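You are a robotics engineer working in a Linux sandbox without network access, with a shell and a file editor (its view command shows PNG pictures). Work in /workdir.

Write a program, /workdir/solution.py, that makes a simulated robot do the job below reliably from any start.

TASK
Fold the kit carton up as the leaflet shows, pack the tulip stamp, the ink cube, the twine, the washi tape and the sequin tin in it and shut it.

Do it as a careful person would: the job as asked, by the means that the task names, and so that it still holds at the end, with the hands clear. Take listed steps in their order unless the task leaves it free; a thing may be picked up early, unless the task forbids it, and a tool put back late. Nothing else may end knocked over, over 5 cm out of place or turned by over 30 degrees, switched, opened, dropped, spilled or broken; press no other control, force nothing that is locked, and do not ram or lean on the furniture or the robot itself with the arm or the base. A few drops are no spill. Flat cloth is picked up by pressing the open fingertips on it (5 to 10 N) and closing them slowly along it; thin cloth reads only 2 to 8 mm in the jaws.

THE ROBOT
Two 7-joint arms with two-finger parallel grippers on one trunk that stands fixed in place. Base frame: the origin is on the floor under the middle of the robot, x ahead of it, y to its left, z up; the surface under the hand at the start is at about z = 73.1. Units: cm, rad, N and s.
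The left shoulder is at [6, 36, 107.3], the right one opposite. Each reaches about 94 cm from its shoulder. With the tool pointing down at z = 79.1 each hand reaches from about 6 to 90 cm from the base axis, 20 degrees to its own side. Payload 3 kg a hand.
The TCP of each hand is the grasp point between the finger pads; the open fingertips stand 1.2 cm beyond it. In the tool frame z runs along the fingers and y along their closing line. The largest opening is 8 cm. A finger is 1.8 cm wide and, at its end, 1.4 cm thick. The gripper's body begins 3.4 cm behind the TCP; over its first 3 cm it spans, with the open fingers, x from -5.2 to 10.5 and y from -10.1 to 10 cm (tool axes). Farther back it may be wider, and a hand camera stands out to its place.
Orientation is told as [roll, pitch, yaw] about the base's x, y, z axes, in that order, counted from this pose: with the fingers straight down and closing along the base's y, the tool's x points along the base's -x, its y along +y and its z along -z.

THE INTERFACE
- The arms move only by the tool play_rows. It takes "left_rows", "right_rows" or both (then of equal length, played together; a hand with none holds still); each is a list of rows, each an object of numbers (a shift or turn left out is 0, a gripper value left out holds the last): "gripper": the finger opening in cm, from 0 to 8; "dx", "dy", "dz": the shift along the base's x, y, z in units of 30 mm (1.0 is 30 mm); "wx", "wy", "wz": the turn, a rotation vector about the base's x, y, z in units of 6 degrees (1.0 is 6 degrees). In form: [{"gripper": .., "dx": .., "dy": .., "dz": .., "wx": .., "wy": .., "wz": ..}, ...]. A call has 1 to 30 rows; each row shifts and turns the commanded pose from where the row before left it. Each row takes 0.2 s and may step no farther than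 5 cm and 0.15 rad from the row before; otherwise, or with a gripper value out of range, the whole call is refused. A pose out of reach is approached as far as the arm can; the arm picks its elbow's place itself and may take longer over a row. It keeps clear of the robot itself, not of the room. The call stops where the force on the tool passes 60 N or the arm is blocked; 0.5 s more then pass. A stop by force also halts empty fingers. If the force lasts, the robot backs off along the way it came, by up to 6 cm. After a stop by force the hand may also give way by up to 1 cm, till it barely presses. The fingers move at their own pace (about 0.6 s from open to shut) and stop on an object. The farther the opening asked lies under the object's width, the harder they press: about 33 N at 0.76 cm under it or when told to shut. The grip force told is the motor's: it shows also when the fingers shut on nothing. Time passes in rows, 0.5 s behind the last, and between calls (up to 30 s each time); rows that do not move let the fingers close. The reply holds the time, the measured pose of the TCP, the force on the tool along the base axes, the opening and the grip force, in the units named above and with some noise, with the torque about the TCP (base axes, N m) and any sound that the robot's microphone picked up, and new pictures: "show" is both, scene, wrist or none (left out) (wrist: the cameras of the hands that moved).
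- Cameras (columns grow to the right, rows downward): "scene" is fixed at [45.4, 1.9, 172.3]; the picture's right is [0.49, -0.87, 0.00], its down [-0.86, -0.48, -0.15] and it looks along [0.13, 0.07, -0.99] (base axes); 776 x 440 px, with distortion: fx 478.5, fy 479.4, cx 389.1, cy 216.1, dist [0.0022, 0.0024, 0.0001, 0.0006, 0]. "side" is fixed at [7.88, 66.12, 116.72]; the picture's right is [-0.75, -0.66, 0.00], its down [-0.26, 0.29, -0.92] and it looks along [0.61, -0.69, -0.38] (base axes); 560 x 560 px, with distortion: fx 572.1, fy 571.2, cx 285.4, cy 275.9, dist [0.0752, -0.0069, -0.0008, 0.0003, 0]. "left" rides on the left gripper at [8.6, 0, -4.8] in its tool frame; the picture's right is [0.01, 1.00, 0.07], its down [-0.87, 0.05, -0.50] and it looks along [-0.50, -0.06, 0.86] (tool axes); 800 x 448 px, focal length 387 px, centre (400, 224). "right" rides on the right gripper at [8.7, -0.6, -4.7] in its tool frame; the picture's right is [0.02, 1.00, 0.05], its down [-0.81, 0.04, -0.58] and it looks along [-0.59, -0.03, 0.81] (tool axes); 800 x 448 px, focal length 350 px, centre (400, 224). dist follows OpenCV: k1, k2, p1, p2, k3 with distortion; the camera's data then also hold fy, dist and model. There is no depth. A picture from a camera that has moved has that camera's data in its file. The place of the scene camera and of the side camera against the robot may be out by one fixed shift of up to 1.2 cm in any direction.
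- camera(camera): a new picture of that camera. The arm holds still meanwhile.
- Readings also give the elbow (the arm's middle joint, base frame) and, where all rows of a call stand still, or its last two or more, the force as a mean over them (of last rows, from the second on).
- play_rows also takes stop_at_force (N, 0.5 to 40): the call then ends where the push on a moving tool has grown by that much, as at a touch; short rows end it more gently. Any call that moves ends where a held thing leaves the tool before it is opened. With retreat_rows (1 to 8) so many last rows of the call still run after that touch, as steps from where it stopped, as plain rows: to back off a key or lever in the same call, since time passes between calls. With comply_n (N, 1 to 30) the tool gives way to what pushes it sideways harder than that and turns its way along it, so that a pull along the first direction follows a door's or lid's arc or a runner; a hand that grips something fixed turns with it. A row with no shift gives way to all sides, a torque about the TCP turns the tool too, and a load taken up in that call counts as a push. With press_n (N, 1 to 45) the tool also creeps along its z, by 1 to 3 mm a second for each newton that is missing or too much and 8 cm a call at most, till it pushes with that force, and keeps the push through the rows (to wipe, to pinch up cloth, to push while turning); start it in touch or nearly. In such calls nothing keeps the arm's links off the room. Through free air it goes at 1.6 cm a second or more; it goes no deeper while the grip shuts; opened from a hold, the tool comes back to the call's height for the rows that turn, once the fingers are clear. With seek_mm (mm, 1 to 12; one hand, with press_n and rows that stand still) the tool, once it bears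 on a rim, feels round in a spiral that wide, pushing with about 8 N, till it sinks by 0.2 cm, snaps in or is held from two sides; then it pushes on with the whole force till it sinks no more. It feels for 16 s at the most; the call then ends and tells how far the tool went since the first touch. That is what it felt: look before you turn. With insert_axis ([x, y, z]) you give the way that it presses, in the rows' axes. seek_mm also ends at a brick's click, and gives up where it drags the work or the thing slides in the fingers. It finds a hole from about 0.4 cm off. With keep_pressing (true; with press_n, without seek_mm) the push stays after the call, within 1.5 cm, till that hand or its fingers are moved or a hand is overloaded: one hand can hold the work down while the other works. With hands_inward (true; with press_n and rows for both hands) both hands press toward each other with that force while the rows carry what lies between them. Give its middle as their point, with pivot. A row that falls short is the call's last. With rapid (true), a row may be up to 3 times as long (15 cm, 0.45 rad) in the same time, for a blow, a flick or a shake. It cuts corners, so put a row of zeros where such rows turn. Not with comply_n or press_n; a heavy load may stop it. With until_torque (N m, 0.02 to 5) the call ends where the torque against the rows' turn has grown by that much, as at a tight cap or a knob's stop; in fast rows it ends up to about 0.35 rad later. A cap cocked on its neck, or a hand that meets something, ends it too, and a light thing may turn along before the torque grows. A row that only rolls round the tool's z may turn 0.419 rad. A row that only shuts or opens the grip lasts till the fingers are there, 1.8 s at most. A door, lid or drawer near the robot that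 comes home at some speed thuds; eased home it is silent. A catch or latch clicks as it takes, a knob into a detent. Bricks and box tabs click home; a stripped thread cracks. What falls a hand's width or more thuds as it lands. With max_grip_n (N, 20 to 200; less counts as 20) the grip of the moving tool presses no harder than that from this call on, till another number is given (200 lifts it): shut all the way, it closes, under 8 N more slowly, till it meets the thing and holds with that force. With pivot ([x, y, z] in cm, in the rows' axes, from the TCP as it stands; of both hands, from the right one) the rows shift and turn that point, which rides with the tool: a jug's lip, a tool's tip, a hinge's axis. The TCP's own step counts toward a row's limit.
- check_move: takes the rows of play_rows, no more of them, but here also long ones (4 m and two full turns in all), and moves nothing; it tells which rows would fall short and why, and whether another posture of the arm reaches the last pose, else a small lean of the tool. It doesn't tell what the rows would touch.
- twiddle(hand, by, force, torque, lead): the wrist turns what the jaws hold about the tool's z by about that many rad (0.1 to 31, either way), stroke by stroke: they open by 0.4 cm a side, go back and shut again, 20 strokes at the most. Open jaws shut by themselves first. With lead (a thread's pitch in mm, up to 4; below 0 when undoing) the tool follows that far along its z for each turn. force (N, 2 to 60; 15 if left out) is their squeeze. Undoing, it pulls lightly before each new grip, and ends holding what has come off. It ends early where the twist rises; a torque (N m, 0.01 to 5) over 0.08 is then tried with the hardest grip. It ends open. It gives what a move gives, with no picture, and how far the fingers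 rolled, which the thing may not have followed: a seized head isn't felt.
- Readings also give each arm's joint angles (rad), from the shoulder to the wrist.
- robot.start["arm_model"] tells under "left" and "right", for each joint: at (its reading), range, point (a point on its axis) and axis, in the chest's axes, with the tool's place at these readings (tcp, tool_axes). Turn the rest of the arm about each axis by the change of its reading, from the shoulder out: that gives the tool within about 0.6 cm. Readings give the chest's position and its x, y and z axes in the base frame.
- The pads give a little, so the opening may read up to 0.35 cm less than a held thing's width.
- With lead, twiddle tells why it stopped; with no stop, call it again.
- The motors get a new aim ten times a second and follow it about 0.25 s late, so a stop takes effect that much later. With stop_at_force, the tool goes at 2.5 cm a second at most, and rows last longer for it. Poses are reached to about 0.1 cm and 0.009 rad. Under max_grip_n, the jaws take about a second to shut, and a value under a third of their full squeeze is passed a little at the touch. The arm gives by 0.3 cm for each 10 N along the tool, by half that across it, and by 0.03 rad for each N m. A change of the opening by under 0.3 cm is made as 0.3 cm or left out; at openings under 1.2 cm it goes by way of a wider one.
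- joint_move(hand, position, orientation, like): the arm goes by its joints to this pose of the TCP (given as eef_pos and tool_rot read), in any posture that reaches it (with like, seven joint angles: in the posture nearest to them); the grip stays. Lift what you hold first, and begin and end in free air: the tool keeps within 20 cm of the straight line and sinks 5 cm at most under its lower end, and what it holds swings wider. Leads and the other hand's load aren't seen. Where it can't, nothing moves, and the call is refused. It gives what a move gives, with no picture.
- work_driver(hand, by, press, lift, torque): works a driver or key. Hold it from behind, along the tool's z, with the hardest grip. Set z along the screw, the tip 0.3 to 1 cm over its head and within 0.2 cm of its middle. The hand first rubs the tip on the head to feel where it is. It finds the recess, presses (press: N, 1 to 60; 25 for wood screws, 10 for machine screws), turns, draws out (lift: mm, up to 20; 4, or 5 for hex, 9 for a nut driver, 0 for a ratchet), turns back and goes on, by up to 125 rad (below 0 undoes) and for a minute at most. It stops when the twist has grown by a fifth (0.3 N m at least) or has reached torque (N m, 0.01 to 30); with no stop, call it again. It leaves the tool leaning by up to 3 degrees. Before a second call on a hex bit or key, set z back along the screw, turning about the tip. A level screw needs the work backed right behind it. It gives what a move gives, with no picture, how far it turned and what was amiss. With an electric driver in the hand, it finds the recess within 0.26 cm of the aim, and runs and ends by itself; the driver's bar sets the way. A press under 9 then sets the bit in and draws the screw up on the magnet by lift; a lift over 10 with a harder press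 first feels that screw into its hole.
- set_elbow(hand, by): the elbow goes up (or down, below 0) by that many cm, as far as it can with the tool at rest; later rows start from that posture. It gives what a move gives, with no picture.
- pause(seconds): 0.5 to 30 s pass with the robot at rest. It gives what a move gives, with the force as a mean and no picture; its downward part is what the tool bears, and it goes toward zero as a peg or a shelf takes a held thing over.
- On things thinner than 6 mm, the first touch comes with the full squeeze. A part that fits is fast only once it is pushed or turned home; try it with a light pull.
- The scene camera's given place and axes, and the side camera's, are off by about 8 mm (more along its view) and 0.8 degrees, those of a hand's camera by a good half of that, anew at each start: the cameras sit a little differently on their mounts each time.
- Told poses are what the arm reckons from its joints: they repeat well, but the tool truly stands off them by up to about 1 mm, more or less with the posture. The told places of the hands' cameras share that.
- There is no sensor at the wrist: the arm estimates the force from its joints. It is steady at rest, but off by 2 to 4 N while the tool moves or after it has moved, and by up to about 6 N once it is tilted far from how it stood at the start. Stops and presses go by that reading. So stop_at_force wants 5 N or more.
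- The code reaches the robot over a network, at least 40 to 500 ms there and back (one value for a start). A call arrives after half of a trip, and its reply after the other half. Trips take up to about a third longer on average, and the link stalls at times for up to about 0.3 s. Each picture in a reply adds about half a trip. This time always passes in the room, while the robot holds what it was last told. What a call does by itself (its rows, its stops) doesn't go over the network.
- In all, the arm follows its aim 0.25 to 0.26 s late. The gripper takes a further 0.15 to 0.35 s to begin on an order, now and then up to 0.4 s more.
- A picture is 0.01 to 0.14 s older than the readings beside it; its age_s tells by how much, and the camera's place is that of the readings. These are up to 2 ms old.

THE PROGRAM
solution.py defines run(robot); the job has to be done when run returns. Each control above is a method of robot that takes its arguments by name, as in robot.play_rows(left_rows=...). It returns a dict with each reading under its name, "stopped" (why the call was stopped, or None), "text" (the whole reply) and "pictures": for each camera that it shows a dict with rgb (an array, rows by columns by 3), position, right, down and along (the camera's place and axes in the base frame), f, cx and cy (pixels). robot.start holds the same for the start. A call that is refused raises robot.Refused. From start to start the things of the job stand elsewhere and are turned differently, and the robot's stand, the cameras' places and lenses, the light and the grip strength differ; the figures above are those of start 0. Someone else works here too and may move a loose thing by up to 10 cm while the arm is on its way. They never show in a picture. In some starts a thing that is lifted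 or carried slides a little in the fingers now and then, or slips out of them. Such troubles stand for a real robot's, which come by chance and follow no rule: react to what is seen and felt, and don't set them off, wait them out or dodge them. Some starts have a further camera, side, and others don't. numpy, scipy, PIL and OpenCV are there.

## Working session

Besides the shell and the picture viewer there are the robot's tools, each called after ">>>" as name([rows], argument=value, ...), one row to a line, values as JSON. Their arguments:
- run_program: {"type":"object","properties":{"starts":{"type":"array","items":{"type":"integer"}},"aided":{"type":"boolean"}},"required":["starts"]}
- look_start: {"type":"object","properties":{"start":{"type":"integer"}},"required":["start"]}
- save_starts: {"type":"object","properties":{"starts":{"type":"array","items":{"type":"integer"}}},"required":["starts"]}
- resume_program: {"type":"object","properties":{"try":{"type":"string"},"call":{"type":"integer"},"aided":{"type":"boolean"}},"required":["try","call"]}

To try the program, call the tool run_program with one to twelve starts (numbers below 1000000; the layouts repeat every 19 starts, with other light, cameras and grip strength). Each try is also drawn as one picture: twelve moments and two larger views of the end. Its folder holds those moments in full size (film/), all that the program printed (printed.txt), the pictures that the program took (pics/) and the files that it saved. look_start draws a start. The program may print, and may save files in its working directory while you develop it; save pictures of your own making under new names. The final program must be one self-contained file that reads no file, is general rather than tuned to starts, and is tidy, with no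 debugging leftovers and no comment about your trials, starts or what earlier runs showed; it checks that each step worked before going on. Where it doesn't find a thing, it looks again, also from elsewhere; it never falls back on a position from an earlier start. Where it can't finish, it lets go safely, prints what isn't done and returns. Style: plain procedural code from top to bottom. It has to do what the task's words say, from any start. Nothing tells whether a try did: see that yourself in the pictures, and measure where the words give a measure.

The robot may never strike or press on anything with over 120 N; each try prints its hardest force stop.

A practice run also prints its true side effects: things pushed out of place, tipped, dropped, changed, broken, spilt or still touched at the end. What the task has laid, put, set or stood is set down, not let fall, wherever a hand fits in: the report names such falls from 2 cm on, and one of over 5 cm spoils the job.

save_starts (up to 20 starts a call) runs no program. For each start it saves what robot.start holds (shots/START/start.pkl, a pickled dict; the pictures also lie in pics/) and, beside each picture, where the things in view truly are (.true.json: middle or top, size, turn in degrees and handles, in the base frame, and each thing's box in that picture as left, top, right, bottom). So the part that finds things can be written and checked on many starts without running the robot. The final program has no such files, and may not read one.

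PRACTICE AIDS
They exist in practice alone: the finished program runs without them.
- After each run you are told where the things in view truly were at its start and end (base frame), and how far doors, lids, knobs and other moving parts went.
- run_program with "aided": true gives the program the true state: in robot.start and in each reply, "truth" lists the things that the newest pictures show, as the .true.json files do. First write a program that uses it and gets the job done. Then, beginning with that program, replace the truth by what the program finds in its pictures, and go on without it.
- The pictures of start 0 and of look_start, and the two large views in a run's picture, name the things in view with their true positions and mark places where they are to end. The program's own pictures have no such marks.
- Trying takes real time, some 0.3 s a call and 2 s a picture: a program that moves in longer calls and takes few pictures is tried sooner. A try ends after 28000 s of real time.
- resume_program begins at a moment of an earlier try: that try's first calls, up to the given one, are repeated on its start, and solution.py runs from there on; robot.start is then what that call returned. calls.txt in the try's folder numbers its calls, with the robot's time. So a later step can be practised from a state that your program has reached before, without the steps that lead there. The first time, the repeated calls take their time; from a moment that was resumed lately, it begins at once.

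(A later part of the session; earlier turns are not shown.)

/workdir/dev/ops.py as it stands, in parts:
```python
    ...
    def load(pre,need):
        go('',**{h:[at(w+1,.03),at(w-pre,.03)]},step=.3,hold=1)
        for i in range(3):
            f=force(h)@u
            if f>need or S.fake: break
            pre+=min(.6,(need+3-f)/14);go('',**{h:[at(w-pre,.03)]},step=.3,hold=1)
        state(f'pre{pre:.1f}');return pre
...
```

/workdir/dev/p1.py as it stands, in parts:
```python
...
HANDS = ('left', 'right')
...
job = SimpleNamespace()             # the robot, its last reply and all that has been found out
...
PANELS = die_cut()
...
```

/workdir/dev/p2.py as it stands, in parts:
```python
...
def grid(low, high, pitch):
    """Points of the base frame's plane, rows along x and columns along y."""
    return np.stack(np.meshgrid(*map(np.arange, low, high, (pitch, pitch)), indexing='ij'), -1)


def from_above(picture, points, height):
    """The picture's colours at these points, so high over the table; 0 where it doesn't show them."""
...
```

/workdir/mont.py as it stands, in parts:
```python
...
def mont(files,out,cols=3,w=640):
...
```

```bash
cd /workdir && cat dev/lib0.py && cat dev/ops.py
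```

```text
import numpy as np, cv2, json, re
from scipy.spatial.transform import Rotation as Rot
R0=np.diag([-1.,1,-1])
rad=np.radians
class Stop(Exception): pass
def run(robot):
    try: init(robot);frame();main(robot)
    except Stop: pass
class S: ang={};fake=False;work=()
def log(*a):
    with open('log.txt','a') as f: print(*a,file=f)
def Rx(d): return Rot.from_euler('x',d,degrees=True).as_matrix()
def Ry(d): return Rot.from_euler('y',d,degrees=True).as_matrix()
def Rz(d): return Rot.from_euler('z',d,degrees=True).as_matrix()
def V(*a): return np.array(a,float)
def meas(h,r=None):
    r=r or S.r
    return np.array(r[h+'_eef_pos']),Rot.from_euler('xyz',r[h+'_tool_rot']).as_matrix()@R0
def init(robot):
    S.robot=robot;S.r=robot.start
    S.cmd={h:meas(h) for h in('left','right')}
    S.truth={}
    take(robot.start)
def take(r):
    if 'left_eef_pos' in r:
        S.r=r
        with open('replies.jsonl','a') as f: print(json.dumps({'n':S.robot._n,**{k:v for k,v in r.items() if k not in('pictures','text')}},default=str),file=f)
    S.now={}
    for t in r.get('truth') or []:
        S.truth[t['name']]=t; S.now[t['name']]=t
def frame():
    c=S.truth['kit carton']; yaw=c['yaw']
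    S.o=V(c['centre'][0],c['centre'][1],getattr(S,'zt',c['foot_top_z'][0]))
    S.zt=S.o[2]
    S.F=Rz(yaw); S.yaw=yaw
def W(p,R): return S.o+S.F@np.asarray(p,float),S.F@R
def loc(h):
    p,R=meas(h); return S.F.T@(p-S.o)
AB={'left side':'Ls','right side':'Rs','left front ear':'Lfe','right front ear':'Rfe','left back ear':'Lbe','right back ear':'Rbe','front wall':'fw','wall top':'wt','inner wall':'iw','back wall':'bw','lid':'lid','left lid wing':'Lw','right lid wing':'Rw','lid flap':'fl'}
def state(tag=''):
    r=S.r;s=f"{tag} t{r['time']:.0f} n{S.robot._n}"
    for h in getattr(S,'show',('left','right')):
        s+=f" {h[0].upper()}{np.round(loc(h),2).tolist()} F{np.round(S.F.T@r[h+'_contact_force']).astype(int).tolist()} g{r[h+'_finger_gap']}"
    c=S.now.get('kit carton')
    if c: s+=f" C{np.round(S.F.T@(V(*c['centre'])-S.o),1).tolist()} y{c['yaw']-S.yaw:.0f} t{c['tilt']}"
    s+=' '+' '.join(f"{v}={S.now['kit carton '+k]['now']:.0f}" for k,v in AB.items() if 'kit carton '+k in S.now and abs(S.now['kit carton '+k]['now'])>.5)
    l=S.now.get('kit carton lid')
    if l: s+=f" lz{l['centre'][2]-S.zt:.1f}"
    if r['stopped']: s+=' STOP:'+str(r['stopped'])[:80]
    for l in r['text'].split('\n'):
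        k=l.split(':')[0].replace('left','').replace('right','')
        if k not in('time','_eef_pos','_tool_rot','_contact_force','_moment','_finger_gap','_grasp_force','_joint angles','_elbow','chest position','stops so far','chest axes') and 'joints allow' not in k and 'mean' not in k and not k.startswith('stopped'): s+=' |'+l[:170]
    log(s.replace(', ',','))
def row(a,b,g):
    d=(b[0]-a[0])/3;w=Rot.from_matrix(b[1]@a[1].T).as_rotvec(degrees=True)/6
    r=dict(zip(('dx','dy','dz','wx','wy','wz'),map(float,[*d,*w])))
    if g is not None: r['gripper']=float(np.clip(g,0,8))
    return r
def go(tag='',left=None,right=None,step=3.,turn=7.,world=False,hold=0,**kw):
    hs={h:[((np.asarray(w[0],float),w[1]) if world else W(w[0],w[1]))+(w[2] if len(w)>2 else None,) for w in ws] for h,ws in(('left',left),('right',right)) if ws}
    m=max(len(v) for v in hs.values())
    path={h:[] for h in hs};at={h:S.cmd[h] for h in hs}
    for i in range(m):
        to={h:v[min(i,len(v)-1)] for h,v in hs.items()}
        w={h:Rot.from_matrix(to[h][1]@at[h][1].T).as_rotvec() for h in hs}
        n=max(1,*[int(np.ceil(max(np.linalg.norm(to[h][0]-at[h][0])/step,np.degrees(np.linalg.norm(w[h]))/turn)-1e-6)) for h in hs])
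        for h in hs: path[h]+=[(at[h][0]+(to[h][0]-at[h][0])*k/n,Rot.from_rotvec(w[h]*k/n).as_matrix()@at[h][1],to[h][2]) for k in range(1,n+1)]
        at=to
    for h in hs: path[h]+=[path[h][-1]]*hold
    n=len(path[h]);i=0;stops=0
    while i<n:
        k=dict(kw)
        if i+30<n: k.pop('show',None)
        rows={}
        for h,v in path.items():
            v=v[i:i+30];rows[h+'_rows']=[row(a,b,b[2]) for a,b in zip([S.cmd[h]]+v,v)];S.cmd[h]=v[-1][:2]
        take(S.robot.play_rows(**rows,**k))
        why=S.r['stopped']
        if why:
            for h in S.cmd:
                path.setdefault(h,[(*S.cmd[h],None)]*n);S.cmd[h]=meas(h)
            if 'left the tool' in why and stops<5:
                state(tag+'~');stops+=1;i+=int(re.search(r'row (\d+)',why)[1])-1;continue
            if 'stop_at_force' not in kw: state(tag);cam('side');raise Stop()
            break
        i+=30
    if tag: state(tag)
    return S.r
def jm(h,p,R,world=False,like=None):
    p,R=(np.asarray(p,float),R) if world else W(p,R)
    k={'like':list(like)} if like is not None else {}
    take(S.robot.joint_move(hand=h,position=[float(x) for x in p],orientation=[float(x) for x in Rot.from_matrix(R@R0).as_euler('xyz')],**k))
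    S.cmd[h]=(p,R)
def cam(c):
    r=S.robot.camera(camera=c); take(r); return r['pictures'][c]

def tool(yaw,pitch=0,roll=0):
    """yaw: direction of the side opposite the camera; pitch>0 leans the body to that side (camera up)"""
    return Rz(yaw)@Ry(pitch)@Rx(roll)@R0
Z=V(0,0,1)
def cs(a): return np.cos(rad(a)),np.sin(rad(a))
def lean(u,d): return Rot.from_rotvec(rad(d)*np.cross(Z,u)).as_matrix()
def force(h): return S.F.T@S.r[h+'_contact_force']
def corner(R,u):
    c=min((R@V(i*.85,j*1.4,1.18) for i in(1,-1) for j in(1,-1)),key=lambda c:c[2]+c@u)
    return u*(c@u)+Z*c[2]
def press(h,p,R,g=8,depth=1.2):
    z=.3-corner(R,V(1,0,0))[2]
    go('hover',**{h:[((*p,12),R,g),((*p,z+1),R)]},hold=1)
    go('press',**{h:[((*p,z-depth),R)]},step=.3,hold=2);frame()
def lift(h,dz=11):
    p,R=S.cmd[h];go('',**{h:[(p+2*Z,R)]},world=True,step=.5);go('lift',**{h:[(p+dz*Z,R)]},world=True);frame()
    if np.linalg.norm(meas(h)[0]-S.cmd[h][0])>.4: S.cmd[h]=meas(h)
def dwell(t=9): take(S.robot.pause(seconds=t))
def bite(h,k,c,u,w,R,top=45,first=24):
    R=lean(u,2)@R;c=V(*c,0);k0=corner(R,u)
    at=lambda s,z:(c+u*s+Z*z-k0,R,0)
    go('over',**{h:[at(w+1,11),at(w+1,1)]},hold=1)
    S.work=[h]
    def load(pre,need):
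        go('',**{h:[at(w+1,.03),at(w-pre,.03)]},step=.3,hold=1)
        for i in range(3):
            f=force(h)@u
            if f>need or S.fake: break
            pre+=min(.6,(need+3-f)/14);go('',**{h:[at(w-pre,.03)]},step=.3,hold=1)
        state(f'pre{pre:.1f}');return pre
    pre=load(.3,8)
    go('b1',**{h:[at(w*cs(a)[0]-pre,w*cs(a)[1]) for a in np.linspace(3,first,8)]},hold=1)
    go('',**{h:[at(w+1,1.5),at(w+1,.03)]},step=.5,hold=1)
    pre=load(pre-.3,5)
    go('b2',**{h:[at(w*cs(a)[0]-pre+.1*a/top,w*cs(a)[1]-.4) for a in np.linspace(7,top,12)]},step=.4,hold=1)
    S.ang[k]=.6*(top-15)
    go('off',**{h:[at(w+1,w*cs(top)[1]),at(w+1,11)]},step=1.2);S.work=[];frame()
def overfold(h,k,c,u,w,R,a0,a1,t=9,more=-10):
    c=V(*c,0);r=w-1
    def at(s,z):
        Q=R@Ry(more*np.clip((w-s)/w*1.5,0,1));return (c+u*s+Z*z-corner(Q,u),Q,0)
    def P(a):
        C,s=cs(a);n=.15-.3
        return at(w*C+n*s,max(.3,w*s-.9)) if a<90 else at(r*C+n*s,.15+r*s-.05*C)
    go('over',**{h:[at(w+1,11),at(w+1,1.3)]},hold=1)
    S.work=[h]
    go('',**{h:[at(w+1,.3)]+[P(a) for a in np.linspace(a0,90,14)]},step=.6)
    S.ang[k]=a1
    go('fold',**{h:[P(a) for a in np.linspace(90,a1,12)]},step=.6,hold=1);dwell(t);state('dwelt')
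    S.ang[k]=.6*a1
    go('off',**{h:[P(a) for a in np.linspace(a1,90,6)]+[at(1.5,w),at(1.5,11)]},step=1.2);S.work=[]
def ear(h,sx,sy,e1=152,t=9):
    k='LR'[sx>0]+'fb'[sy>0]+'e';hinge=V(sx*8.17,sy*8.32,0);z=1.5
    def P(e,out=0,dz=0):
        C,s=cs(e);d=V(-sx*s,sy*C,0);n=V(sx*C,sy*s,0);C,s=cs(np.clip(e,5,90));l=V(-sx*s,sy*C,0);m=V(sx*C,sy*s,0)
        R=tool(np.degrees(np.arctan2(-m[1],-m[0])),-10)
        return (hinge+3.9*d+n*(.15+out)+Z*(z+dz)-4*l-R@V(-.85+1.7*(e>90)*0,0,1.18),R,8)
    go('over',**{h:[P(5,5,9),P(5,5)]});S.work=[h];S.ang[k]=130
    go('swept',**{h:[P(e) for e in np.linspace(5,133,20)]},step=.8,hold=1)
    d=2.7;g1=d*np.tan(rad(180-e1))+.3;S.ang[k]=e1;p,R,_=P(133)
    q=V(sx*(8.4-g1/2),p[1],p[2])
    go('pinch',**{h:[(p+(q-p)*f,R,8+(g1-8)*f) for f in np.linspace(.1,1,10)]},hold=4);dwell(t);state('dwelt')
    S.ang[k]=.6*e1
    go('off',**{h:[(p,R,3)]+[P(e) for e in(133,120,105,90,80)]+[P(80,dz=9)]},step=1.5);S.work=[]
X=V(1,0,0);Y=V(0,1,0)
def sides():
    S.show=['right']
    go('a',left=[((0,13,14),tool(90,35),8)],right=[((-14,-15,14),tool(90,-15),0)])
    press('left',(0,2),tool(90,35))
    for s in(-1,1): bite('right','LR'[s>0]+'s',(s*8.17,-6.5),s*X,5.1,tool(90,-15));go('',right=[((s*12,-15,14),tool(90,-20)),((-s*12,-15,14),tool(90,-20))])
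    lift('left');press('left',(-.7,10.5),tool(0,5))
    for s in(-1,1): overfold('right','LR'[s>0]+'s',(s*8.17,-7),s*X,5.1,tool(90,-20),17,163)
def ears():
    S.show=['right']
    lift('left');press('left',(0,18),tool(0,5))
    for s in(1,-1): ear('right',s,-1)
    go('',right=[((0,-18,14),tool(90,-20),8)]);lift('left');go('',left=[((-8,22,14),tool(0,-10),0)])
    S.show=['left']
    press('right',(0,-12),tool(90,-20))
    for s in(-1,1): ear('left',s,1)
    go('',left=[((0,22,14),tool(0,10),8)]);lift('right');go('end',right=[((0,-22,14),tool(0,20),0)])
    cam('side')

def chain(f,t,r):
    p=V(0,-8.68,.15)
    for a,l in((f,5.1),(f+min(t-8,92),.66),(f+t,r)): p=p+l*V(0,-cs(a)[0],cs(a)[1])
    return p+.15*V(0,-cs(a)[1],-cs(a)[0])
def front():
    S.show=['right'];R=tool(0,0);h='right'
    press('left',(-.2,11.5),tool(0,5))
    bite(h,'wt',(0,-13.9),-Y,5.4,tool(0,5),top=62)
    S.work=[h]
    def face(p,l=2): Q=lean(-Y,l)@R;return (p-Q@V(0,1.4,1.18),Q,0)
    def inner(p,g): return (p-Y*g/2+1.18*Z,R,g)
    def P(f,t=42):
        e=chain(f,t,4.86)
        return face(e-1.3*Z+.2*Y if f+t<88 else chain(f,t,3.56)+.2*Y,2+max(0,f-46)*.35)
    go('',right=[face(V(0,-20.2,6)),face(V(0,-20.2,2))],hold=1)
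    go('b3',right=[face(V(0,-20.2,.7))]+[P(0,t) for t in(22,28,35)]+[P(f) for f in np.linspace(3,46,10)],step=.7,hold=1)
    S.ang.update(fw=90,wt=34,iw=8)
    go('up',right=[P(f) for f in np.linspace(50,91,12)],step=.7,hold=1);dwell();state('dwelt');cam('side')
    S.ang.update(fw=54,wt=20,iw=3)
    go('rest',right=[P(f,t) for f,t in np.linspace((90,42),(45,18),8)]+[face(V(0,-17,12)),inner(V(0,-18,12),6)],step=1)
    lift('left',6);press('left',(-.4,19),tool(0,5))
def front2():
    S.show=['right'];R=tool(0,0);h='right';S.work=[h]
    def inner(p,g): return (p-Y*g/2+1.18*Z,R,g)
    S.ang.update(fw=90,wt=80,iw=10)
    go('again',right=[inner(chain(f,t,4.)-1.4*Y,6) for f,t in np.linspace((42,18),(90,45),14)],step=.7,hold=1)
    go('level',right=[inner(chain(91,t,4.)-1.4*Y,6) for t in np.linspace(50,93,10)],step=.7,hold=1)
    go('ease',right=[inner(chain(91,t,4.)-1.4*Y,6) for t in np.linspace(90,62,6)],step=.7,hold=1)
    go('level',right=[inner(chain(91,t,4.)-1.4*Y,6) for t in np.linspace(62,90,6)],step=.7,hold=1)
    S.ang.update(wt=90,iw=30)
    go('down',right=[inner(chain(91,t,r),6) for t,r in np.linspace((93,2.7),(125,3.4),8)],hold=1)
    def P(t,r,out=.1): return inner(chain(90,t,r),chain(90,t,r)[1]+8.83+out)
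    go('catch',right=[inner(chain(90,125,3.4),g) for g in np.linspace(6,4,6)],hold=1)
    S.ang.update(iw=60)
    go('tuck',right=[P(t,r,.3) for t,r in np.linspace((125,3.4),(155,4.4),14)],hold=2)
    go('tuck2',right=[(V(0,-8.87+g/2,z),R,g) for g,z in np.linspace((3,2.4),(1.02,1.9),8)],hold=2)
    go('seat',right=[(V(0,-8.35,1.4),R)],step=.3,hold=2)
    go('open',right=[(V(0,-8.35,2.6),R,8)],step=.3,hold=3)
    go('off',right=[(V(0,-8.35,13),R,8),(V(0,-15,13),R,8)]);S.work=[]
    lift('left');cam('side');S.ang.update(Ls=90,Rs=90,Lfe=90,Rfe=90,iw=90)

def shift(dy):
    R=tool(0,0);S.show=['right'];S.work=['right']
    go('',right=[(V(0,-8.35,12),R,4),(V(0,-8.35,3.5),R,4)],hold=1);go('grip',right=[(V(0,-8.35,3.5),R,0)],hold=2)
    S.o=S.o+dy*Y;S.F=np.eye(3);S.yaw=0
    if S.fake: S.truth['kit carton']['centre'][1]+=dy;S.truth['kit carton']['yaw']=0
    go('shift',right=[(V(0,-8.35,3.5),R,0)],step=1,hold=1);go('',right=[(V(0,-8.35,3.5),R,5)],hold=2);lift('right');S.work=[]
def lidparts(wa=166,fa=168):
    S.show=['left'];HR=tool(90,-18)
    go('a',right=[((0,5,16),tool(45,-10),8),((0,12,16),HR,8)],left=[((0,38,16),tool(0,5),0)])
    press('right',(0,16.3),HR,depth=1.5)
    bite('left','fl',(0,30.06),Y,4.19,tool(0,5),50,27)
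    go('',left=[((12,37,14),tool(90,20))])
    for s in(1,-1):
        bite('left','LR'[s>0]+'w',(s*7.72,26.3),s*X,4.18,tool(90,20),50,27)
        go('',left=[((s*12,35,14),tool(90,20)),((-12,35,14),tool(90,20))])
    lift('right',4);press('right',(0,13.6),HR)
    for s in(-1,1):
        overfold('left','LR'[s>0]+'w',(s*7.72,25.5),s*X,4.18,tool(90,18),17,wa,more=3)
        go('',left=[((s*9,35,14),tool(90,20)),((12,35,14),tool(90,20))])
    go('',left=[((0,38,14),tool(0,0),0)])
    lift('right');top(HR)
    overfold('left','fl',(0,30.06),Y,4.19,tool(0,5),17,fa,more=0)
    go('',left=[((0,38,14),tool(0,0))]);frame();state('parts')
def lidpt(b,a,s,d=0,x=0):
    """point s along the lid, d toward its inner side"""
    return V(x,8.68,.15)+5.1*V(0,*cs(b))+s*V(0,*cs(a+b))+d*V(0,*cs(a+b+90))
def top(HR):
    c=corner(HR,-Y)
    go('',right=[(V(0,-8.35,12)-c,HR,8),(V(0,-8.35,6.2)-c,HR)],hold=1)
    go('top',right=[(V(0,-8.35,4.6)-c,HR)],step=.3,hold=2);frame()
def back():
    S.show=['left','right'];S.work=['left','right']
    p,R=S.cmd['right'];q,Q,_=push(12,0,62)
    go('near',left=[((0,38,14),tool(90,20),8),(q+9*Y,Q,8)])
    go('tip',right=[(p-S.F@V(0,1.6,0),R)],world=True,step=.3,hold=1);cam('side');state('side')
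    go('under',left=[(q,Q,8)],step=2)
    go('untip',right=[(p,R)],world=True,step=.3,hold=1)
    S.ang.update(bw=90,lid=10)
    go('up',left=[push(b,a,62) for b,a in np.linspace((12,0),(90,13),20)],hold=1);dwell();state('dwelt');cam('side');state('side')
    S.ang.update(bw=40,lid=0)
    go('down',left=[push(b,a,62) for b,a in np.linspace((90,13),(18,0),16)]+[push(18,0,62,24)],hold=1);cam('side');state('side');frame()
def push(b,a,l,s=14,d=0):
    R=tool(90,l);n=V(0,*cs(a+b+90));c=max((R@V(i*.85,0,1.18) for i in(1,-1)),key=lambda c:c@n)
    return (lidpt(b,a,s,-.15-d)-n*(c@n)-(R@V(0,0,1.18)-n*(R@V(0,0,1.18)@n)),R,8)
def shut():
    S.show=['left','right'];S.work=['left','right'];HR=tool(90,-35)
    lift('right',4);c=V(0,-9.2,5.1)-HR@V(0,0,1.18)
    go('',right=[(c+3*Z,HR,8),(c+.8*Z,HR)],hold=1);go('edge',right=[(c-.6*Z,HR)],step=.3,hold=1);frame()
    go('under',left=[push(18,0,62,24),push(18,0,62)],hold=1)
    S.ang.update(bw=90,lid=10)
    go('up',left=[push(b,a,60) for b,a in np.linspace((18,0),(90,10),20)],hold=1)
    S.ang['lid']=46
    go('lid46',left=[push(90,a,60,s) for a,s in list(np.linspace((10,14),(30,14),5))+list(np.linspace((30,14),(46,6),10))],hold=1)
    p,R=S.cmd['right'];go('away',right=[(p+1.6*Z,R),(p+S.F@V(0,-7,1.6),R)],world=True,step=.8)
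    S.ang['lid']=66
    go('lid66',left=[push(90,a,68,6) for a in np.linspace(46,66,6)],hold=1)
    tuck()
def tuck():
    g=4.4
    def T(y,z,rho=11,g=g):
        R=tool(0,0,rho);return (V(0,y,z)-R@V(0,-g/2,1.18),R,g)
    def F(a,f,d=2.2):
        p=lidpt(90,a,16.28+d*cs(f)[0],d*cs(f)[1])+.15*V(0,*cs(a+f));return T(*p[1:])
    p,R,_=F(72,60)
    go('',right=[(V(0,-19,15),tool(60,-20),g),(p+V(0,-4,6),R,g),(p+4*Z,R,g)]);S.ang['lid']=72
    go('take',right=[(p,R,g)],step=.7,hold=1);cam('side')
    R=tool(90,55);B=lambda y,z:(V(0,y,z)-R@V(.85,0,1.18),R,8)
    go('leave',left=[push(90,66,68,6,2),B(12,9)],step=1,hold=1)
    go('block',left=[B(12,4.4),B(8.85,4.4)],step=1,hold=1);cam('side')
    for q0,q1 in(((72,60),(72,85)),((72,85),(72,106)),((72,106),(79,103))):
        S.ang.update(lid=q1[0],fl=q1[1]);go('steer',right=[F(*q) for q in np.linspace(q0,q1,6)],hold=1)
    cam('side')
    go('free',right=[F(79,103)[:2]+(8,)],hold=2)
    S.ang.update(lid=90,fl=90)
    go('home',right=[T(-11.5,6.5,8,8)],step=.5,hold=1)
    for z in(5,4.5,4,3.6): go('home',right=[T(-11.5,z,8,8)],step=.5,hold=1)
    dwell();state('dwelt')
    lift('right');go('',left=[B(12,4.4),B(16,12)],step=1.5);cam('side');state('end');dwell(30);cam('scene');state('end')
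```

```bash
cd /workdir && cat dev/p2.py && cat dev/v4.py && cat dev/e10.py && cat mk.sh last.sh
```

```text
# ---------------------------------------------------------------- seeing the table and the things

def grid(low, high, pitch):
    """Points of the base frame's plane, rows along x and columns along y."""
    return np.stack(np.meshgrid(*map(np.arange, low, high, (pitch, pitch)), indexing='ij'), -1)


def from_above(picture, points, height):
    """The picture's colours at these points, so high over the table; 0 where it doesn't show them."""
    rgb = picture['rgb']
    if picture['name'] in HANDS:
        rgb = rgb[:int(.72 * len(rgb))]     # the fingers fill the rest
    pixels = project(picture, np.insert(points, 2, job.state['z'] + height, -1))
    shown = ((pixels > 1) & (pixels < vec(*rgb.shape[1::-1]) - 2)).all(-1, keepdims=True)
    return sample(rgb.astype(np.float32), pixels) * shown


def disc(radius):
    return cv2.getStructuringElement(cv2.MORPH_ELLIPSE, (2 * round(radius) + 1,) * 2)


def edge_field(image, faint):
    """Strength and doubled direction of the edges in an image; steps well over faint all count alike."""
    down, right = np.gradient(cv2.GaussianBlur(image, (0, 0), .7).reshape(*image.shape[:2], -1), axis=(0, 1))
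    field = np.dstack([(right ** 2 - down ** 2).sum(-1), (2 * right * down).sum(-1)])
    return field / (np.linalg.norm(field, axis=-1, keepdims=True) + faint ** 2)


def top_face(size, yaw):
    """The edge field of a disc (one length) or of a rectangle (two lengths), summing to one."""
    points = grid((-3.25, -3.25), (3.3, 3.3), FINE) @ rot(yaw * Z)[:2, :2]
    beyond = np.linalg.norm(points, axis=-1) - size / 2 if len(size) == 1 else (abs(points) - size / 2).max(-1)
    field = edge_field(np.clip(.5 - beyond / FINE, 0, 1), 9)
    return (field / np.linalg.norm(field, axis=-1).sum()).astype(np.float32)


def spot_things(picture, low, high):
    """The things that a picture shows between two corners: each by the outline of its top and by its colours."""
    points = grid(low, high, FINE)
    colours = from_above(picture, points, THING_HEIGHT)
    tones = np.log(colours + 15)
    red, green, blue = np.moveaxis(tones, -1, 0)
    field = edge_field(tones, .05)

    def mean(values, radius):
        patch = disc(radius / FINE)
        return cv2.filter2D(values.astype(np.float32), -1, patch / patch.sum())

    scarlet = (red - green > .75) & (red - blue > .4) & (green - blue < .6 * (red - green))
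    leafy = (green - red > .08) & (green - blue > .25)
    purple = (np.minimum(red, blue) - green > .1) & (red + blue - 2 * green > .55)
    lettered = mean(np.linalg.norm(edge_field(tones, .1), axis=-1), 1.1)
    pale = np.clip((mean(green, 1.4) - cv2.erode(mean(green, .2), disc(2.7 / FINE))) / .3, 0, 1) * (mean(purple, 2) < .15)
    cues = {'tulip stamp': np.minimum(mean(scarlet, 1.6) / .04, mean(green - red > -.1, 1.6) / .03),
            'ink cube': np.minimum(mean(scarlet, 2) / .08, mean(abs(red - blue) < .4, 1.4) / .4),
            'washi tape': mean(purple, 2.2) / .25,
            'twine': np.minimum(mean(leafy, 3) / .02 + .8, pale) * (lettered < .1),
            'sequin tin': pale * (lettered >= .1) * (mean(scarlet, 2) < .02)}
    allowed = (sample(job.room, (points - PLAN[0, 0])[..., ::-1] / COARSE) > 1) & (mean(colours[..., 1] == 0, 2) < .01)
    found = {}
    for name, (size, symmetry) in THINGS.items():
        for scale in (.9, .95, 1, 1.05, 1.1):
            for yaw in np.arange(0, symmetry, 7.5):
                face = top_face(vec(*size) * scale, yaw)
                score = sum(cv2.filter2D(field[..., i], -1, face[..., i]) for i in (0, 1))
                score *= np.minimum(cues[name], 1) * allowed
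                best = np.unravel_index(score.argmax(), score.shape)
                if score[best] > (found[name].score if name in found else .1):
                    found[name] = SimpleNamespace(at=points[best], yaw=yaw, width=size[0] * scale, score=score[best])
    return found


FINE, COARSE = .15, .5              # pitches of the views from above
PLAN = grid((15, -70), (110, 70), COARSE)
THING_HEIGHT = 1.95
THINGS = {'tulip stamp': ((3.6, 4.4), 180), 'ink cube': ((3.55, 3.55), 90), 'twine': ((3.8,), 1),
          'washi tape': ((4.4,), 1), 'sequin tin': ((4.5,), 1)}     # usual size of the top, and its symmetry
import pickle,sys,glob,time,os
sys.path[:0]=['.','dev']
exec(open('dev/p1.py').read()+open('dev/p2.py').read())
from lay import things
from multiprocessing import Pool
cv2.setNumThreads(1)
def one(s):
    st=pickle.load(open(f'shots/{s}/start.pkl','rb'));T=things(s);out=[]
    job.state={(n,i):0 for n in('scene',)+HANDS for i in range(6)};job.state['z']=T['kit carton']['foot_top_z'][0]
    P=np.array([T[n]['centre'][:2] for n in THINGS]);lo=vec(45,P[:,1].min()-2.5);hi=P.max(0)+2.5
    job.room=(((PLAN>lo)&(PLAN<hi)).all(-1)*9).astype('f4')
    for h in HANDS:
        p={**st['pictures'][h],'name':h};f=spot_things(p,lo-3,hi+3)
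        for n in THINGS:
            c=vec(*T[n]['centre']);u=project(p,c[None]+Z)[0];vis=45<u[0]<755 and 35<u[1]<295
            if n in f: out.append((s,h,n,vis,np.linalg.norm(f[n].at-c[:2]),f[n].score,wrap(f[n].yaw-T[n]['yaw'],THINGS[n][1]),f[n].width-T[n]['size'][0]))
            else: out.append((s,h,n,vis,99,0,0,0))
    return out
if __name__=='__main__':
    t=time.time();R=sum(Pool(os.cpu_count()).map(one,sorted(map(int,os.listdir('shots')))),[]);print(time.time()-t,os.cpu_count())
    for n in THINGS:
        r=[x for x in R if x[2]==n];g=[x for x in r if x[3] and x[4]<1.6]
        print(n,len(g),'score',np.percentile([x[5] for x in g],[0,10,50]).round(2),'yaw',np.abs([x[6] for x in g]).max(),'w',np.percentile([x[7] for x in g],[0,50,100]).round(2),'miss',[(x[0],x[1][0],round(float(x[5]),2)) for x in r if x[3] and x[4]>=1.6],'false',sorted([(round(float(x[5]),2),x[0],x[1][0]) for x in r if x[4]>=2])[-4:])
    S=np.array([[things(s)[n]['size'] for n in THINGS] for s in range(19)]);print(S.min(0).tolist(),S.max(0).tolist())
import pickle
def main(robot):
    out=[]
    def keep(tag,r):
        for k,p in r['pictures'].items(): out.append((tag,k,p,r.get('truth')))
    mount={}
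    for h in('left','right'):
        p,R=meas(h);c=robot.start['pictures'][h];mount[h]=(R.T@(c['position']-p),R.T@c['along'])
    park={'left':(V(40,52,106),tool(0),0),'right':(V(40,-52,106),tool(0),0)}
    go('park',left=[park['left']],right=[park['right']],world=True,step=4)
    keep('scene',robot.camera(camera='scene'))
    mid=S.o+S.F@V(0,7.3,0)
    def view(h,R,at,d): return (at-R@(mount[h][0]+d*mount[h][1]),R,8)
    for h,s in(('left',1),('right',-1)):
        vs=[view(h,tool(0,10),V(74,mid[1]+s*16,73),40),view(h,tool(0,25),mid+V(0,s*8,0),42),view(h,tool(90,10),mid,30),view(h,tool(0,10),mid+V(0,s*8,0),22)]
        for i,v in enumerate(vs):
            keep(f'v{i}',go(f'v{i}',**{h:[v]},world=True,step=4,hold=2,show='wrist'))
            log('err',np.round(meas(h)[0]-v[0],1),S.r[h+'_joint angles'])
        go('',**{h:[(V(0,0,3.2),S.F.T@tool(0),0)]},hold=2)
        go('touch',**{h:[(V(0,0,0),S.F.T@tool(0),0)]},step=.15,stop_at_force=8)
        go('',**{h:[(V(0,0,15),S.F.T@tool(0),8)]})
        go('',**{h:[park[h]]},world=True,step=4)
    pickle.dump((out,S.truth),open('survey.pkl','wb'))
    R=S.F.T@tool(0)
    go('',left=[(V(0,7.3,15),R,8),(V(0,7.3,2.5),R,8)],hold=1);go('press',left=[(V(0,7.3,1.1),R,8)],step=.3,hold=1)
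    go('drag',left=[(V(-3,5.3,1.1),Rz(-10*np.sign(S.yaw))@R,8)],step=.5,turn=2,hold=1);lift('left');state('done')
#!/bin/bash
cd /workdir; cat "$@" > solution.py; python3 -m py_compile solution.py
#!/bin/bash
cd /workdir; D=$(ls -d runs/* | tail -1); echo $D; cut -c1-${1:-230} $D/log.txt; tail -5 $D/printed.txt
F=$(ls $D/pics/*.png | grep -v /000_); [ -n "$F" ] && python3 mont.py v/a.jpg ${2:-3} ${3:-560} $F
true
```

```bash
cd /workdir && cat dev/fake.py && cat dev/kin.py && cat dev/lay.py && cat dev/top.py && cat dev/v2.py && cat mont.py
```

```text
import sys,os,pickle,json,copy,importlib.util
sys.path.insert(0,'/workdir/dev')
from kin import *
import carton
class Fake:
    class Refused(Exception): pass
    def __init__(s,start):
        s.start=pickle.load(open(f'/workdir/shots/{start}/start.pkl','rb'))
        s.truth=json.load(open(f'/workdir/shots/{start}/pics/000_scene.true.json'))['things'];s.start['truth']=s.truth
        for k in ('left side','right side','left front ear','right front ear','front wall'):
            if not any(t['name']=='kit carton '+k for t in s.truth): s.truth.append({'name':'kit carton '+k,'now':0.})
        s.zt=s.truth[0]['foot_top_z'][0];s._n=1;s.t=0
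        s.q={h:np.array(s.start[h+'_joint angles']) for h in M};s.g={h:8 for h in M}
        s.c={h:fk(h,s.q[h])[:2] for h in M};s.reset()
    def reset(s): s.d=(99,);s.low=(99,);s.lim=(99,);s.err=0;s.cd=(99,)
    def check(s,last=True):
        sh={h:shapes(h,s.q[h],s.g[h]) for h in M}
        s.d=min(s.d,dist(sh['left'],sh['right']))
        for h in M:
            X,r,N=cloud(sh[h]);z=X[:,2]-r-s.zt+np.array([9*(n in('tip','fing')) for n in N]);s.low=min(s.low,(round(z.min(),1).item(),h[0]+N[z.argmin()]))
            S=s.S
            for k in carton.PAN:
                X=carton.outline(k,getattr(S,'ang',{}),.7)
                if X[:,2].max()<.4 or not hasattr(S,'F') or (not last and h in getattr(S,'work',())): continue
                X=S.o+X@S.F.T
                for b in sh[h][1]:
                    if h in getattr(S,'work',()) and b[0] in('tip','fing'): continue
                    s.cd=min(s.cd,(round(bsd(b,X).min()-.15,1).item(),h[0]+b[0],k))
            m=np.minimum(s.q[h]-M[h]['range'][:,0],M[h]['range'][:,1]-s.q[h]);s.lim=min(s.lim,(round(m.min(),2).item(),h[0]+str(m.argmin()+1)))
    def reply(s):
        s._n+=1;r={'stopped':None,'time':s.t,'truth':s.truth,'pictures':s.start['pictures'],'text':'time: 0'}
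        for h in M:
            p,R=s.c[h];r.update({h+'_eef_pos':p.tolist(),h+'_tool_rot':Rot.from_matrix(R@R0).as_euler('xyz').tolist(),h+'_contact_force':[0,0,0],h+'_moment':[0,0,0],h+'_finger_gap':s.g[h],h+'_grasp_force':0,h+'_joint angles':s.q[h].tolist()})
        return r
    def report(s):
        o=' '.join(f'{n}{v}' for n,v,t in(('arms',s.d,1.8),('low',s.low,.25),('lim',s.lim,.2),('card',s.cd,.5)) if v[0]<t)+(' IKERR %.3f'%s.err if s.err>.003 else '');s.reset();return o
    def play_rows(s,left_rows=None,right_rows=None,**k):
        n=len(left_rows or right_rows);assert n<=30
        for i in range(n):
            for h,rows in(('left',left_rows),('right',right_rows)):
                if not rows: continue
                w=rows[i];d=3*np.array([w.get(a,0) for a in('dx','dy','dz')]);o=6*np.array([w.get(a,0) for a in('wx','wy','wz')]);assert np.linalg.norm(d)<=5 and np.linalg.norm(o)<=8.59
                s.c[h]=(s.c[h][0]+d,Rot.from_rotvec(o,degrees=True).as_matrix()@s.c[h][1]);s.g[h]=w.get('gripper',s.g[h])
                s.q[h],e=ik(h,s.q[h],*s.c[h]);s.err=max(s.err,e)
            if i%3==2 or i==n-1: s.check(i==n-1)
        s.t+=n*.2+.7
        return s.reply()
    def joint_move(s,hand,position,orientation,like=None):
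        s.c[hand]=(np.array(position,float),Rot.from_euler('xyz',orientation).as_matrix()@R0);s.q[hand],e=ik(hand,s.q[hand] if like is None else like,*s.c[hand],n=200);s.err=max(s.err,e);s.check();return s.reply()
    def camera(s,camera): return s.reply()
    def pause(s,seconds): return s.reply()
if __name__=='__main__':
    sp=importlib.util.spec_from_file_location('sol','/workdir/solution.py');m=importlib.util.module_from_spec(sp);sp.loader.exec_module(m)
    os.makedirs('/tmp/fk',exist_ok=True);os.chdir('/tmp/fk');os.system('rm -f *')
    f=Fake(int(sys.argv[1]))
    def st(tag=''):
        o=f.report()
        if o.strip(): print(tag,o)
    m.state=st;f.S=m.S;m.S.fake=True;m.run(f)
import numpy as np,pickle,json
from scipy.spatial.transform import Rotation as Rot
R0=np.diag([-1.,1,-1])
_s=pickle.load(open('/workdir/shots/13/start.pkl','rb'))
M={h:{k:np.array(v,float) for k,v in m.items()} for h,m in _s['arm_model'].items()}
CH=np.array([0,0,107.3])
def rod(a,t):
    K=np.array([[0,-a[2],a[1]],[a[2],0,-a[0]],[-a[1],a[0],0]]);return np.eye(3)+np.sin(t)*K+(1-np.cos(t))*K@K
def fk(h,q):
    m=M[h];R=np.eye(3);t=CH.copy();P=[];A=[]
    for i in range(7):
        a=m['axis'][i]/np.linalg.norm(m['axis'][i]);p=m['point'][i]
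        P.append(R@p+t);A.append(R@a)
        Q=rod(a,q[i]-m['at'][i]);t=t+R@(p-Q@p);R=R@Q
    return R@m['tcp']+t,R@m['tool_axes'].T,np.array(P),np.array(A)
def jac(p,P,A): return np.vstack([np.cross(A,p-P).T/100,A.T])
def ik(h,q,p,R,n=30,Wt=np.ones(7)):
    q=np.array(q,float);lo,hi=M[h]['range'].T
    for i in range(n):
        a,B,P,A=fk(h,q);e=np.r_[(p-a)/100,Rot.from_matrix(R@B.T).as_rotvec()]
        if np.abs(e).max()<1e-4: break
        J=jac(a,P,A)*Wt;d=Wt*(J.T@np.linalg.solve(J@J.T+1e-4*np.eye(6),e))
        q=np.clip(q+d*min(1,.15/np.abs(d).max()),lo,hi)
    return q,np.abs(e).max()
def shapes(h,q,g=8):
    """list of (name,kind,params): capsules (a,b,r) and boxes (c,R,half)"""
    p,R,P,A=fk(h,q);x,y,z=R.T;w=P[4];a6=A[5]*(1 if h=='left' else -1)
    f=A[4]*np.sign(A[4]@(w-P[3]));s=1 if h=='left' else -1
    u=(P[2]-P[1])/31.6;ax=P[6]-10.7*z
    caps=[('upper',P[1],P[1]+22*u,6.3),('elbow',P[3]+5.5*A[3],P[3]-5.5*A[3],6.3),('fore',w-30*f,w-21*f,5.7),('fore2',w-20*f-4*a6,w-4*f-9*a6,3.6),
      ('l5',w-8.3*a6,w-5*a6,4.9),('l6a',w-2*a6,w+1.8*a6,5.0),('l6b',ax-4*z,ax+6.5*z,4.7),('l6c',w,ax,4.5),('pilot',ax+8*z,ax+8*z+6.3*s*y,3.0)]
    return caps,hand_boxes(p,R,g)
CR=Rot.from_euler('y',-32,degrees=True).as_matrix()
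def hand_boxes(p,R,g):
    I=np.eye(3)
    b=[('body',(0,0,-4.4),I,(2.1,10.1,1.0)),('body2',(0,0,-8.2),I,(2.9,10.0,2.8)),('bbox',(-4.1,0,-5.4),I,(1.1,1.75,2.0)),('cam',(9.2,0,-5.9),CR,(1.4,1.6,1.3)),('rod',(5.6,0,-7.4),Rot.from_euler('y',-22,degrees=True).as_matrix(),(3,.5,.5))]
    for s in(1,-1):
        b+=[('tip',(0,s*(g/2+.7),.3),I,(.9,.7,.9)),('fing',(0,s*(g/2+1.5),-2),I,(1.05,1.1,1.4))]
    return [(n,p+R@np.array(c,float),R@Q,np.array(hf)) for n,c,Q,hf in b]
_G={}
def bpts(b):
    n,c,R,hf=b;k=tuple(hf)
    if k not in _G:
        ax=[np.linspace(-t,t,int(np.ceil(2*t/1.0))+1) for t in hf]
        g=np.stack(np.meshgrid(*ax),-1).reshape(-1,3);_G[k]=g[(np.abs(np.abs(g)-hf)<1e-6).sum(1)>=2]
    return c+_G[k]@R.T
def bsd(b,X):
    d=np.abs((X-b[1])@b[2])-b[3];return np.linalg.norm(np.maximum(d,0),axis=1)+np.minimum(d.max(1),0)
def cloud(sh):
    caps,boxes=sh;X=[];r=[];N=[]
    for n,a,b,rr in caps:
        k=int(np.linalg.norm(a-b)/1.5)+2;X.append(np.linspace(a,b,k));r+=[rr]*k;N+=[n]*k
    for b in boxes:
        q=bpts(b);X.append(q);r+=[0]*len(q);N+=[b[0]]*len(q)
    return np.vstack(X),np.array(r),N
def dist(s1,s2):
    best=(99,'','')
    for k,(a,b) in enumerate(((s1,s2),(s2,s1))):
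        X,r,N=cloud(a)
        for o in b[0]+b[1]:
            if np.ndim(o[2])==1:
                v=o[2]-o[1];t=np.clip((X-o[1])@v/(v@v),0,1);d=np.linalg.norm(X-o[1]-t[:,None]*v,axis=1)-o[3]-r
            else: d=bsd(o,X)-r
            i=d.argmin()
            if d[i]<best[0]: best=(round(float(d[i]),1),)+((N[i],o[0]) if k==0 else (o[0],N[i]))
    return best
def proj(p,W):
    d=W-np.array(p['position']);z=d@np.array(p['along']);x=d@np.array(p['right'])/z;y=d@np.array(p['down'])/z
    if 'dist' in p:
        k=p['dist'];r=x*x+y*y;s=1+k[0]*r+k[1]*r*r;x,y=x*s,y*s
    return np.stack([p['f']*x+p['cx'],p.get('fy',p['f'])*y+p['cy']],-1),z
def replies(run): return [json.loads(l) for l in open(run+'/replies.jsonl')]
import json,numpy as np,glob
def things(s):
    T={}
    for f in glob.glob(f'/workdir/shots/{s}/pics/*.true.json'):
        for t in json.load(open(f))['things']: T[t['name']]=t
    return T
if __name__=='__main__':
  for s in range(19):
    T=things(s);c=T['kit carton'];a=np.radians(c['yaw']);R=np.array([[np.cos(a),np.sin(a)],[-np.sin(a),np.cos(a)]])
    print(s,c['centre'],c['yaw'],*[np.round(R@(np.array(T[k]['centre'][:2])-c['centre'][:2])).astype(int).tolist() if k in T else None for k in('tulip stamp','ink cube','twine','washi tape','sequin tin')])
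import pickle,json,cv2,numpy as np,sys
sys.path.insert(0,'.')
from mont import mont
def proj(p,W):
    d=W-p['position'];z=d@p['along'];x=d@p['right']/z;y=d@p['down']/z
    if 'dist' in p:
        k=p['dist'];r=x*x+y*y;s=1+k[0]*r+k[1]*r*r;x,y=x*s+2*k[2]*x*y+k[3]*(r+2*x*x),y*s+k[2]*(r+2*y*y)+2*k[3]*x*y
    return (p['f']*x+p['cx']-.5).astype('f4'),(p.get('fy',p['f'])*y+p['cy']-.5).astype('f4')
ims=[]
for i in range(19):
    s=pickle.load(open(f'shots/{i}/start.pkl','rb'));p=s['pictures']['scene']
    d={x['name']:x for x in json.load(open(f'shots/{i}/pics/000_scene.true.json'))['things']}
    Y,X=np.meshgrid(np.arange(55,-65,-1/3.2),np.arange(100,20,-1/3.2))
    im=cv2.remap(p['rgb'][...,::-1].copy(),*proj(p,np.stack([X,Y,X*0+d['kit carton']['centre'][2]],-1)),cv2.INTER_LINEAR)
    for x in range(20,100,10):
        for y in range(-60,60,10): cv2.circle(im,(int((55-y)*3.2),int((100-x)*3.2)),2 if (x==50 and y==0) else 1,(0,0,255) if x==50 or y==0 else (255,255,255),-1)
    cv2.putText(im,str(i),(4,20),0,.7,(0,255,255),2);ims.append(im)
    w=d.get('model window wall')
    if w: print(i,w['centre'],w['yaw'],w['size'],d.get('carton leaflet'))
mont(ims,'v/a.jpg',5,384)
import pickle,sys,glob,time
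sys.path[:0]=['.','dev']
from mont import mont
from p1 import *
acc=[]
for d in sorted(glob.glob('runs/042*')):
    out,T=pickle.load(open(d+'/survey.pkl','rb'));c=T['kit carton']
    job.state={'x':c['centre'][0]+.5,'y':c['centre'][1]-.5,'yaw':c['yaw']+1,'z':c['foot_top_z'][0]+.03,**{k:0 for k in PANELS},**{(n,i):0 for n in('scene',)+HANDS for i in range(6)}}
    pics=[{**p,'name':k} for t,k,p,_ in out]
    sp={'x':2,'y':2,'yaw':4,**{(n,i):s for n,s in(('scene',.8),('left',.4),('right',.4)) for i in range(6)}}
    t=time.time();st,seen=fit(pics,job.state,sp,(3,2,2,1,1,.5,.5,.25,.15,.15));job.state=st
    print(d[-2:],'%.1fs'%(time.time()-t),np.round([st['x']-c['centre'][0],st['y']-c['centre'][1],st['yaw']-c['yaw']],2),int(sum(seen.values())),*[np.round([st[n,i] for i in range(6)],2) for n in HANDS])
    e=[]
    for p in pics:
        s,seen=fit([p],{**st,'x':st['x']+.7,'y':st['y']-.7,'yaw':st['yaw']+2},{'x':2,'y':2,'yaw':4});e.append([s[k]-st[k] for k in('x','y','yaw')]+[sum(seen.values())])
    e=np.array(e);print('   single',np.abs(e[:,:3]).max(0).round(2),e[:,3].astype(int))
    o,A=frame();g=np.stack(np.meshgrid(np.arange(-22,37,1/30),np.arange(0,15,1/30)),-1)[...,::-1]
    for p in pics[3::4]+pics[4::4]:
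      for s in(1,-1):
        w=sample(warmth(p['rgb']),project(p,o+np.insert(g*(s,1),2,.3,2)@A.T),np.nan);acc.append(np.where(np.isnan(w),np.nan,w>.03))
m=np.nan_to_num(np.nanmean(acc,0));im=cv2.cvtColor((m*255).astype('u1'),cv2.COLOR_GRAY2BGR)
for k,p in PANELS.items(): cv2.polylines(im,[np.round((vec(*p[3])[:,::-1]+(22,0))*30).astype(int)],True,(0,0,255))
cv2.imwrite('v/a.png',im);np.save('v/m.npy',m)
import sys,cv2,numpy as np
def mont(files,out,cols=3,w=640):
    ims=[]
    for f in files:
        im=cv2.imread(f) if isinstance(f,str) else f
        if im is None: continue
        s=w/im.shape[1]; im=cv2.resize(im,None,fx=s,fy=s,interpolation=cv2.INTER_AREA if s<1 else cv2.INTER_CUBIC)
        if isinstance(f,str): cv2.putText(im,f[-28:],(4,14),0,0.45,(0,255,255),1)
        ims.append(im)
    h=max(i.shape[0] for i in ims); w=max(i.shape[1] for i in ims)
    rows=(len(ims)+cols-1)//cols
    M=np.zeros((rows*h,cols*w,3),np.uint8)
    for k,i in enumerate(ims): M[k//cols*h:k//cols*h+i.shape[0],k%cols*w:k%cols*w+i.shape[1]]=i
    cv2.imwrite(out,M)
if __name__=='__main__':
    mont(sys.argv[4:],sys.argv[1],int(sys.argv[2]),int(sys.argv[3]))
```

View /workdir/start0/pics/000_scene.png

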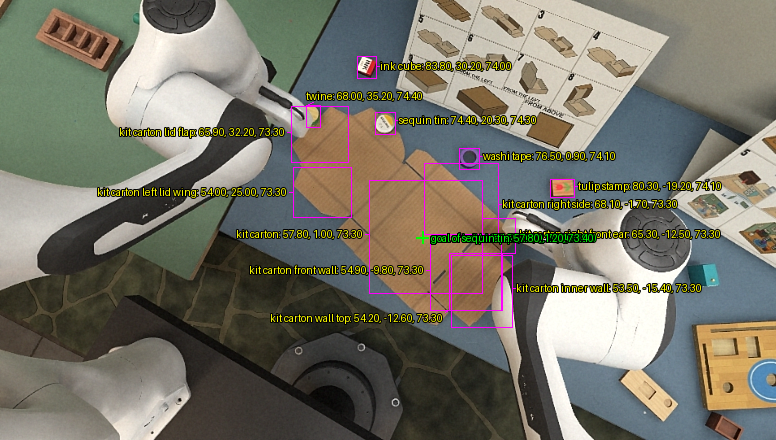

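```bash
cd /workdir && cat > dev/v5.py <<'E'
import pickle,sys,glob,time
sys.path[:0]=['.','dev']
from mont import mont
exec(open('dev/p1.py').read()+open('dev/p2.py').read())
ims=[]
for d in sorted(glob.glob('runs/042*')):
    out,T=pickle.load(open(d+'/survey.pkl','rb'));c=T['kit carton']
    job.state={'x':c['centre'][0],'y':c['centre'][1],'yaw':c['yaw'],'z':c['foot_top_z'][0]+.03,**{k:0 for k in PANELS},**{(n,i):0 for n in('scene',)+HANDS for i in range(6)}}
    pics=[{**p,'name':k} for t,k,p,_ in out]
    g=grid((20,-70),(105,60),.25)
    im=from_above(pics[0],g,0)[::-1,::-1,::-1].astype('u1').copy()
    for x in range(20,105,10):
        for y in range(-70,60,10): cv2.circle(im,(int((60-y)*4),int((105-x)*4)),1,(0,0,255) if x==50 or y==0 else (255,255,255),-1)
    cv2.putText(im,d[-2:],(4,20),0,.7,(0,255,255),2);ims.append(im)
mont(ims[:9],'v/a.jpg',3,520)
print(T.keys())
E
python3 dev/v5.py
```

```text
dict_keys(['kit carton', 'tulip stamp', 'kit carton inside', 'ink cube', 'twine', 'washi tape', 'sequin tin', 'kit carton lid flap', 'kit carton left lid wing', 'kit carton lid', 'kit carton left front ear', 'kit carton left side', 'kit carton front wall', 'kit carton wall top', 'kit carton inner wall', 'kit carton right lid wing', 'model tulip', 'model desk top', 'model window wall', 'model drawer unit', 'model clock wall', 'model book chest', 'wall rack', 'kit carton back wall', 'kit carton right back ear', 'kit carton left back ear', 'kit carton right side', 'kit carton right front ear'])
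```

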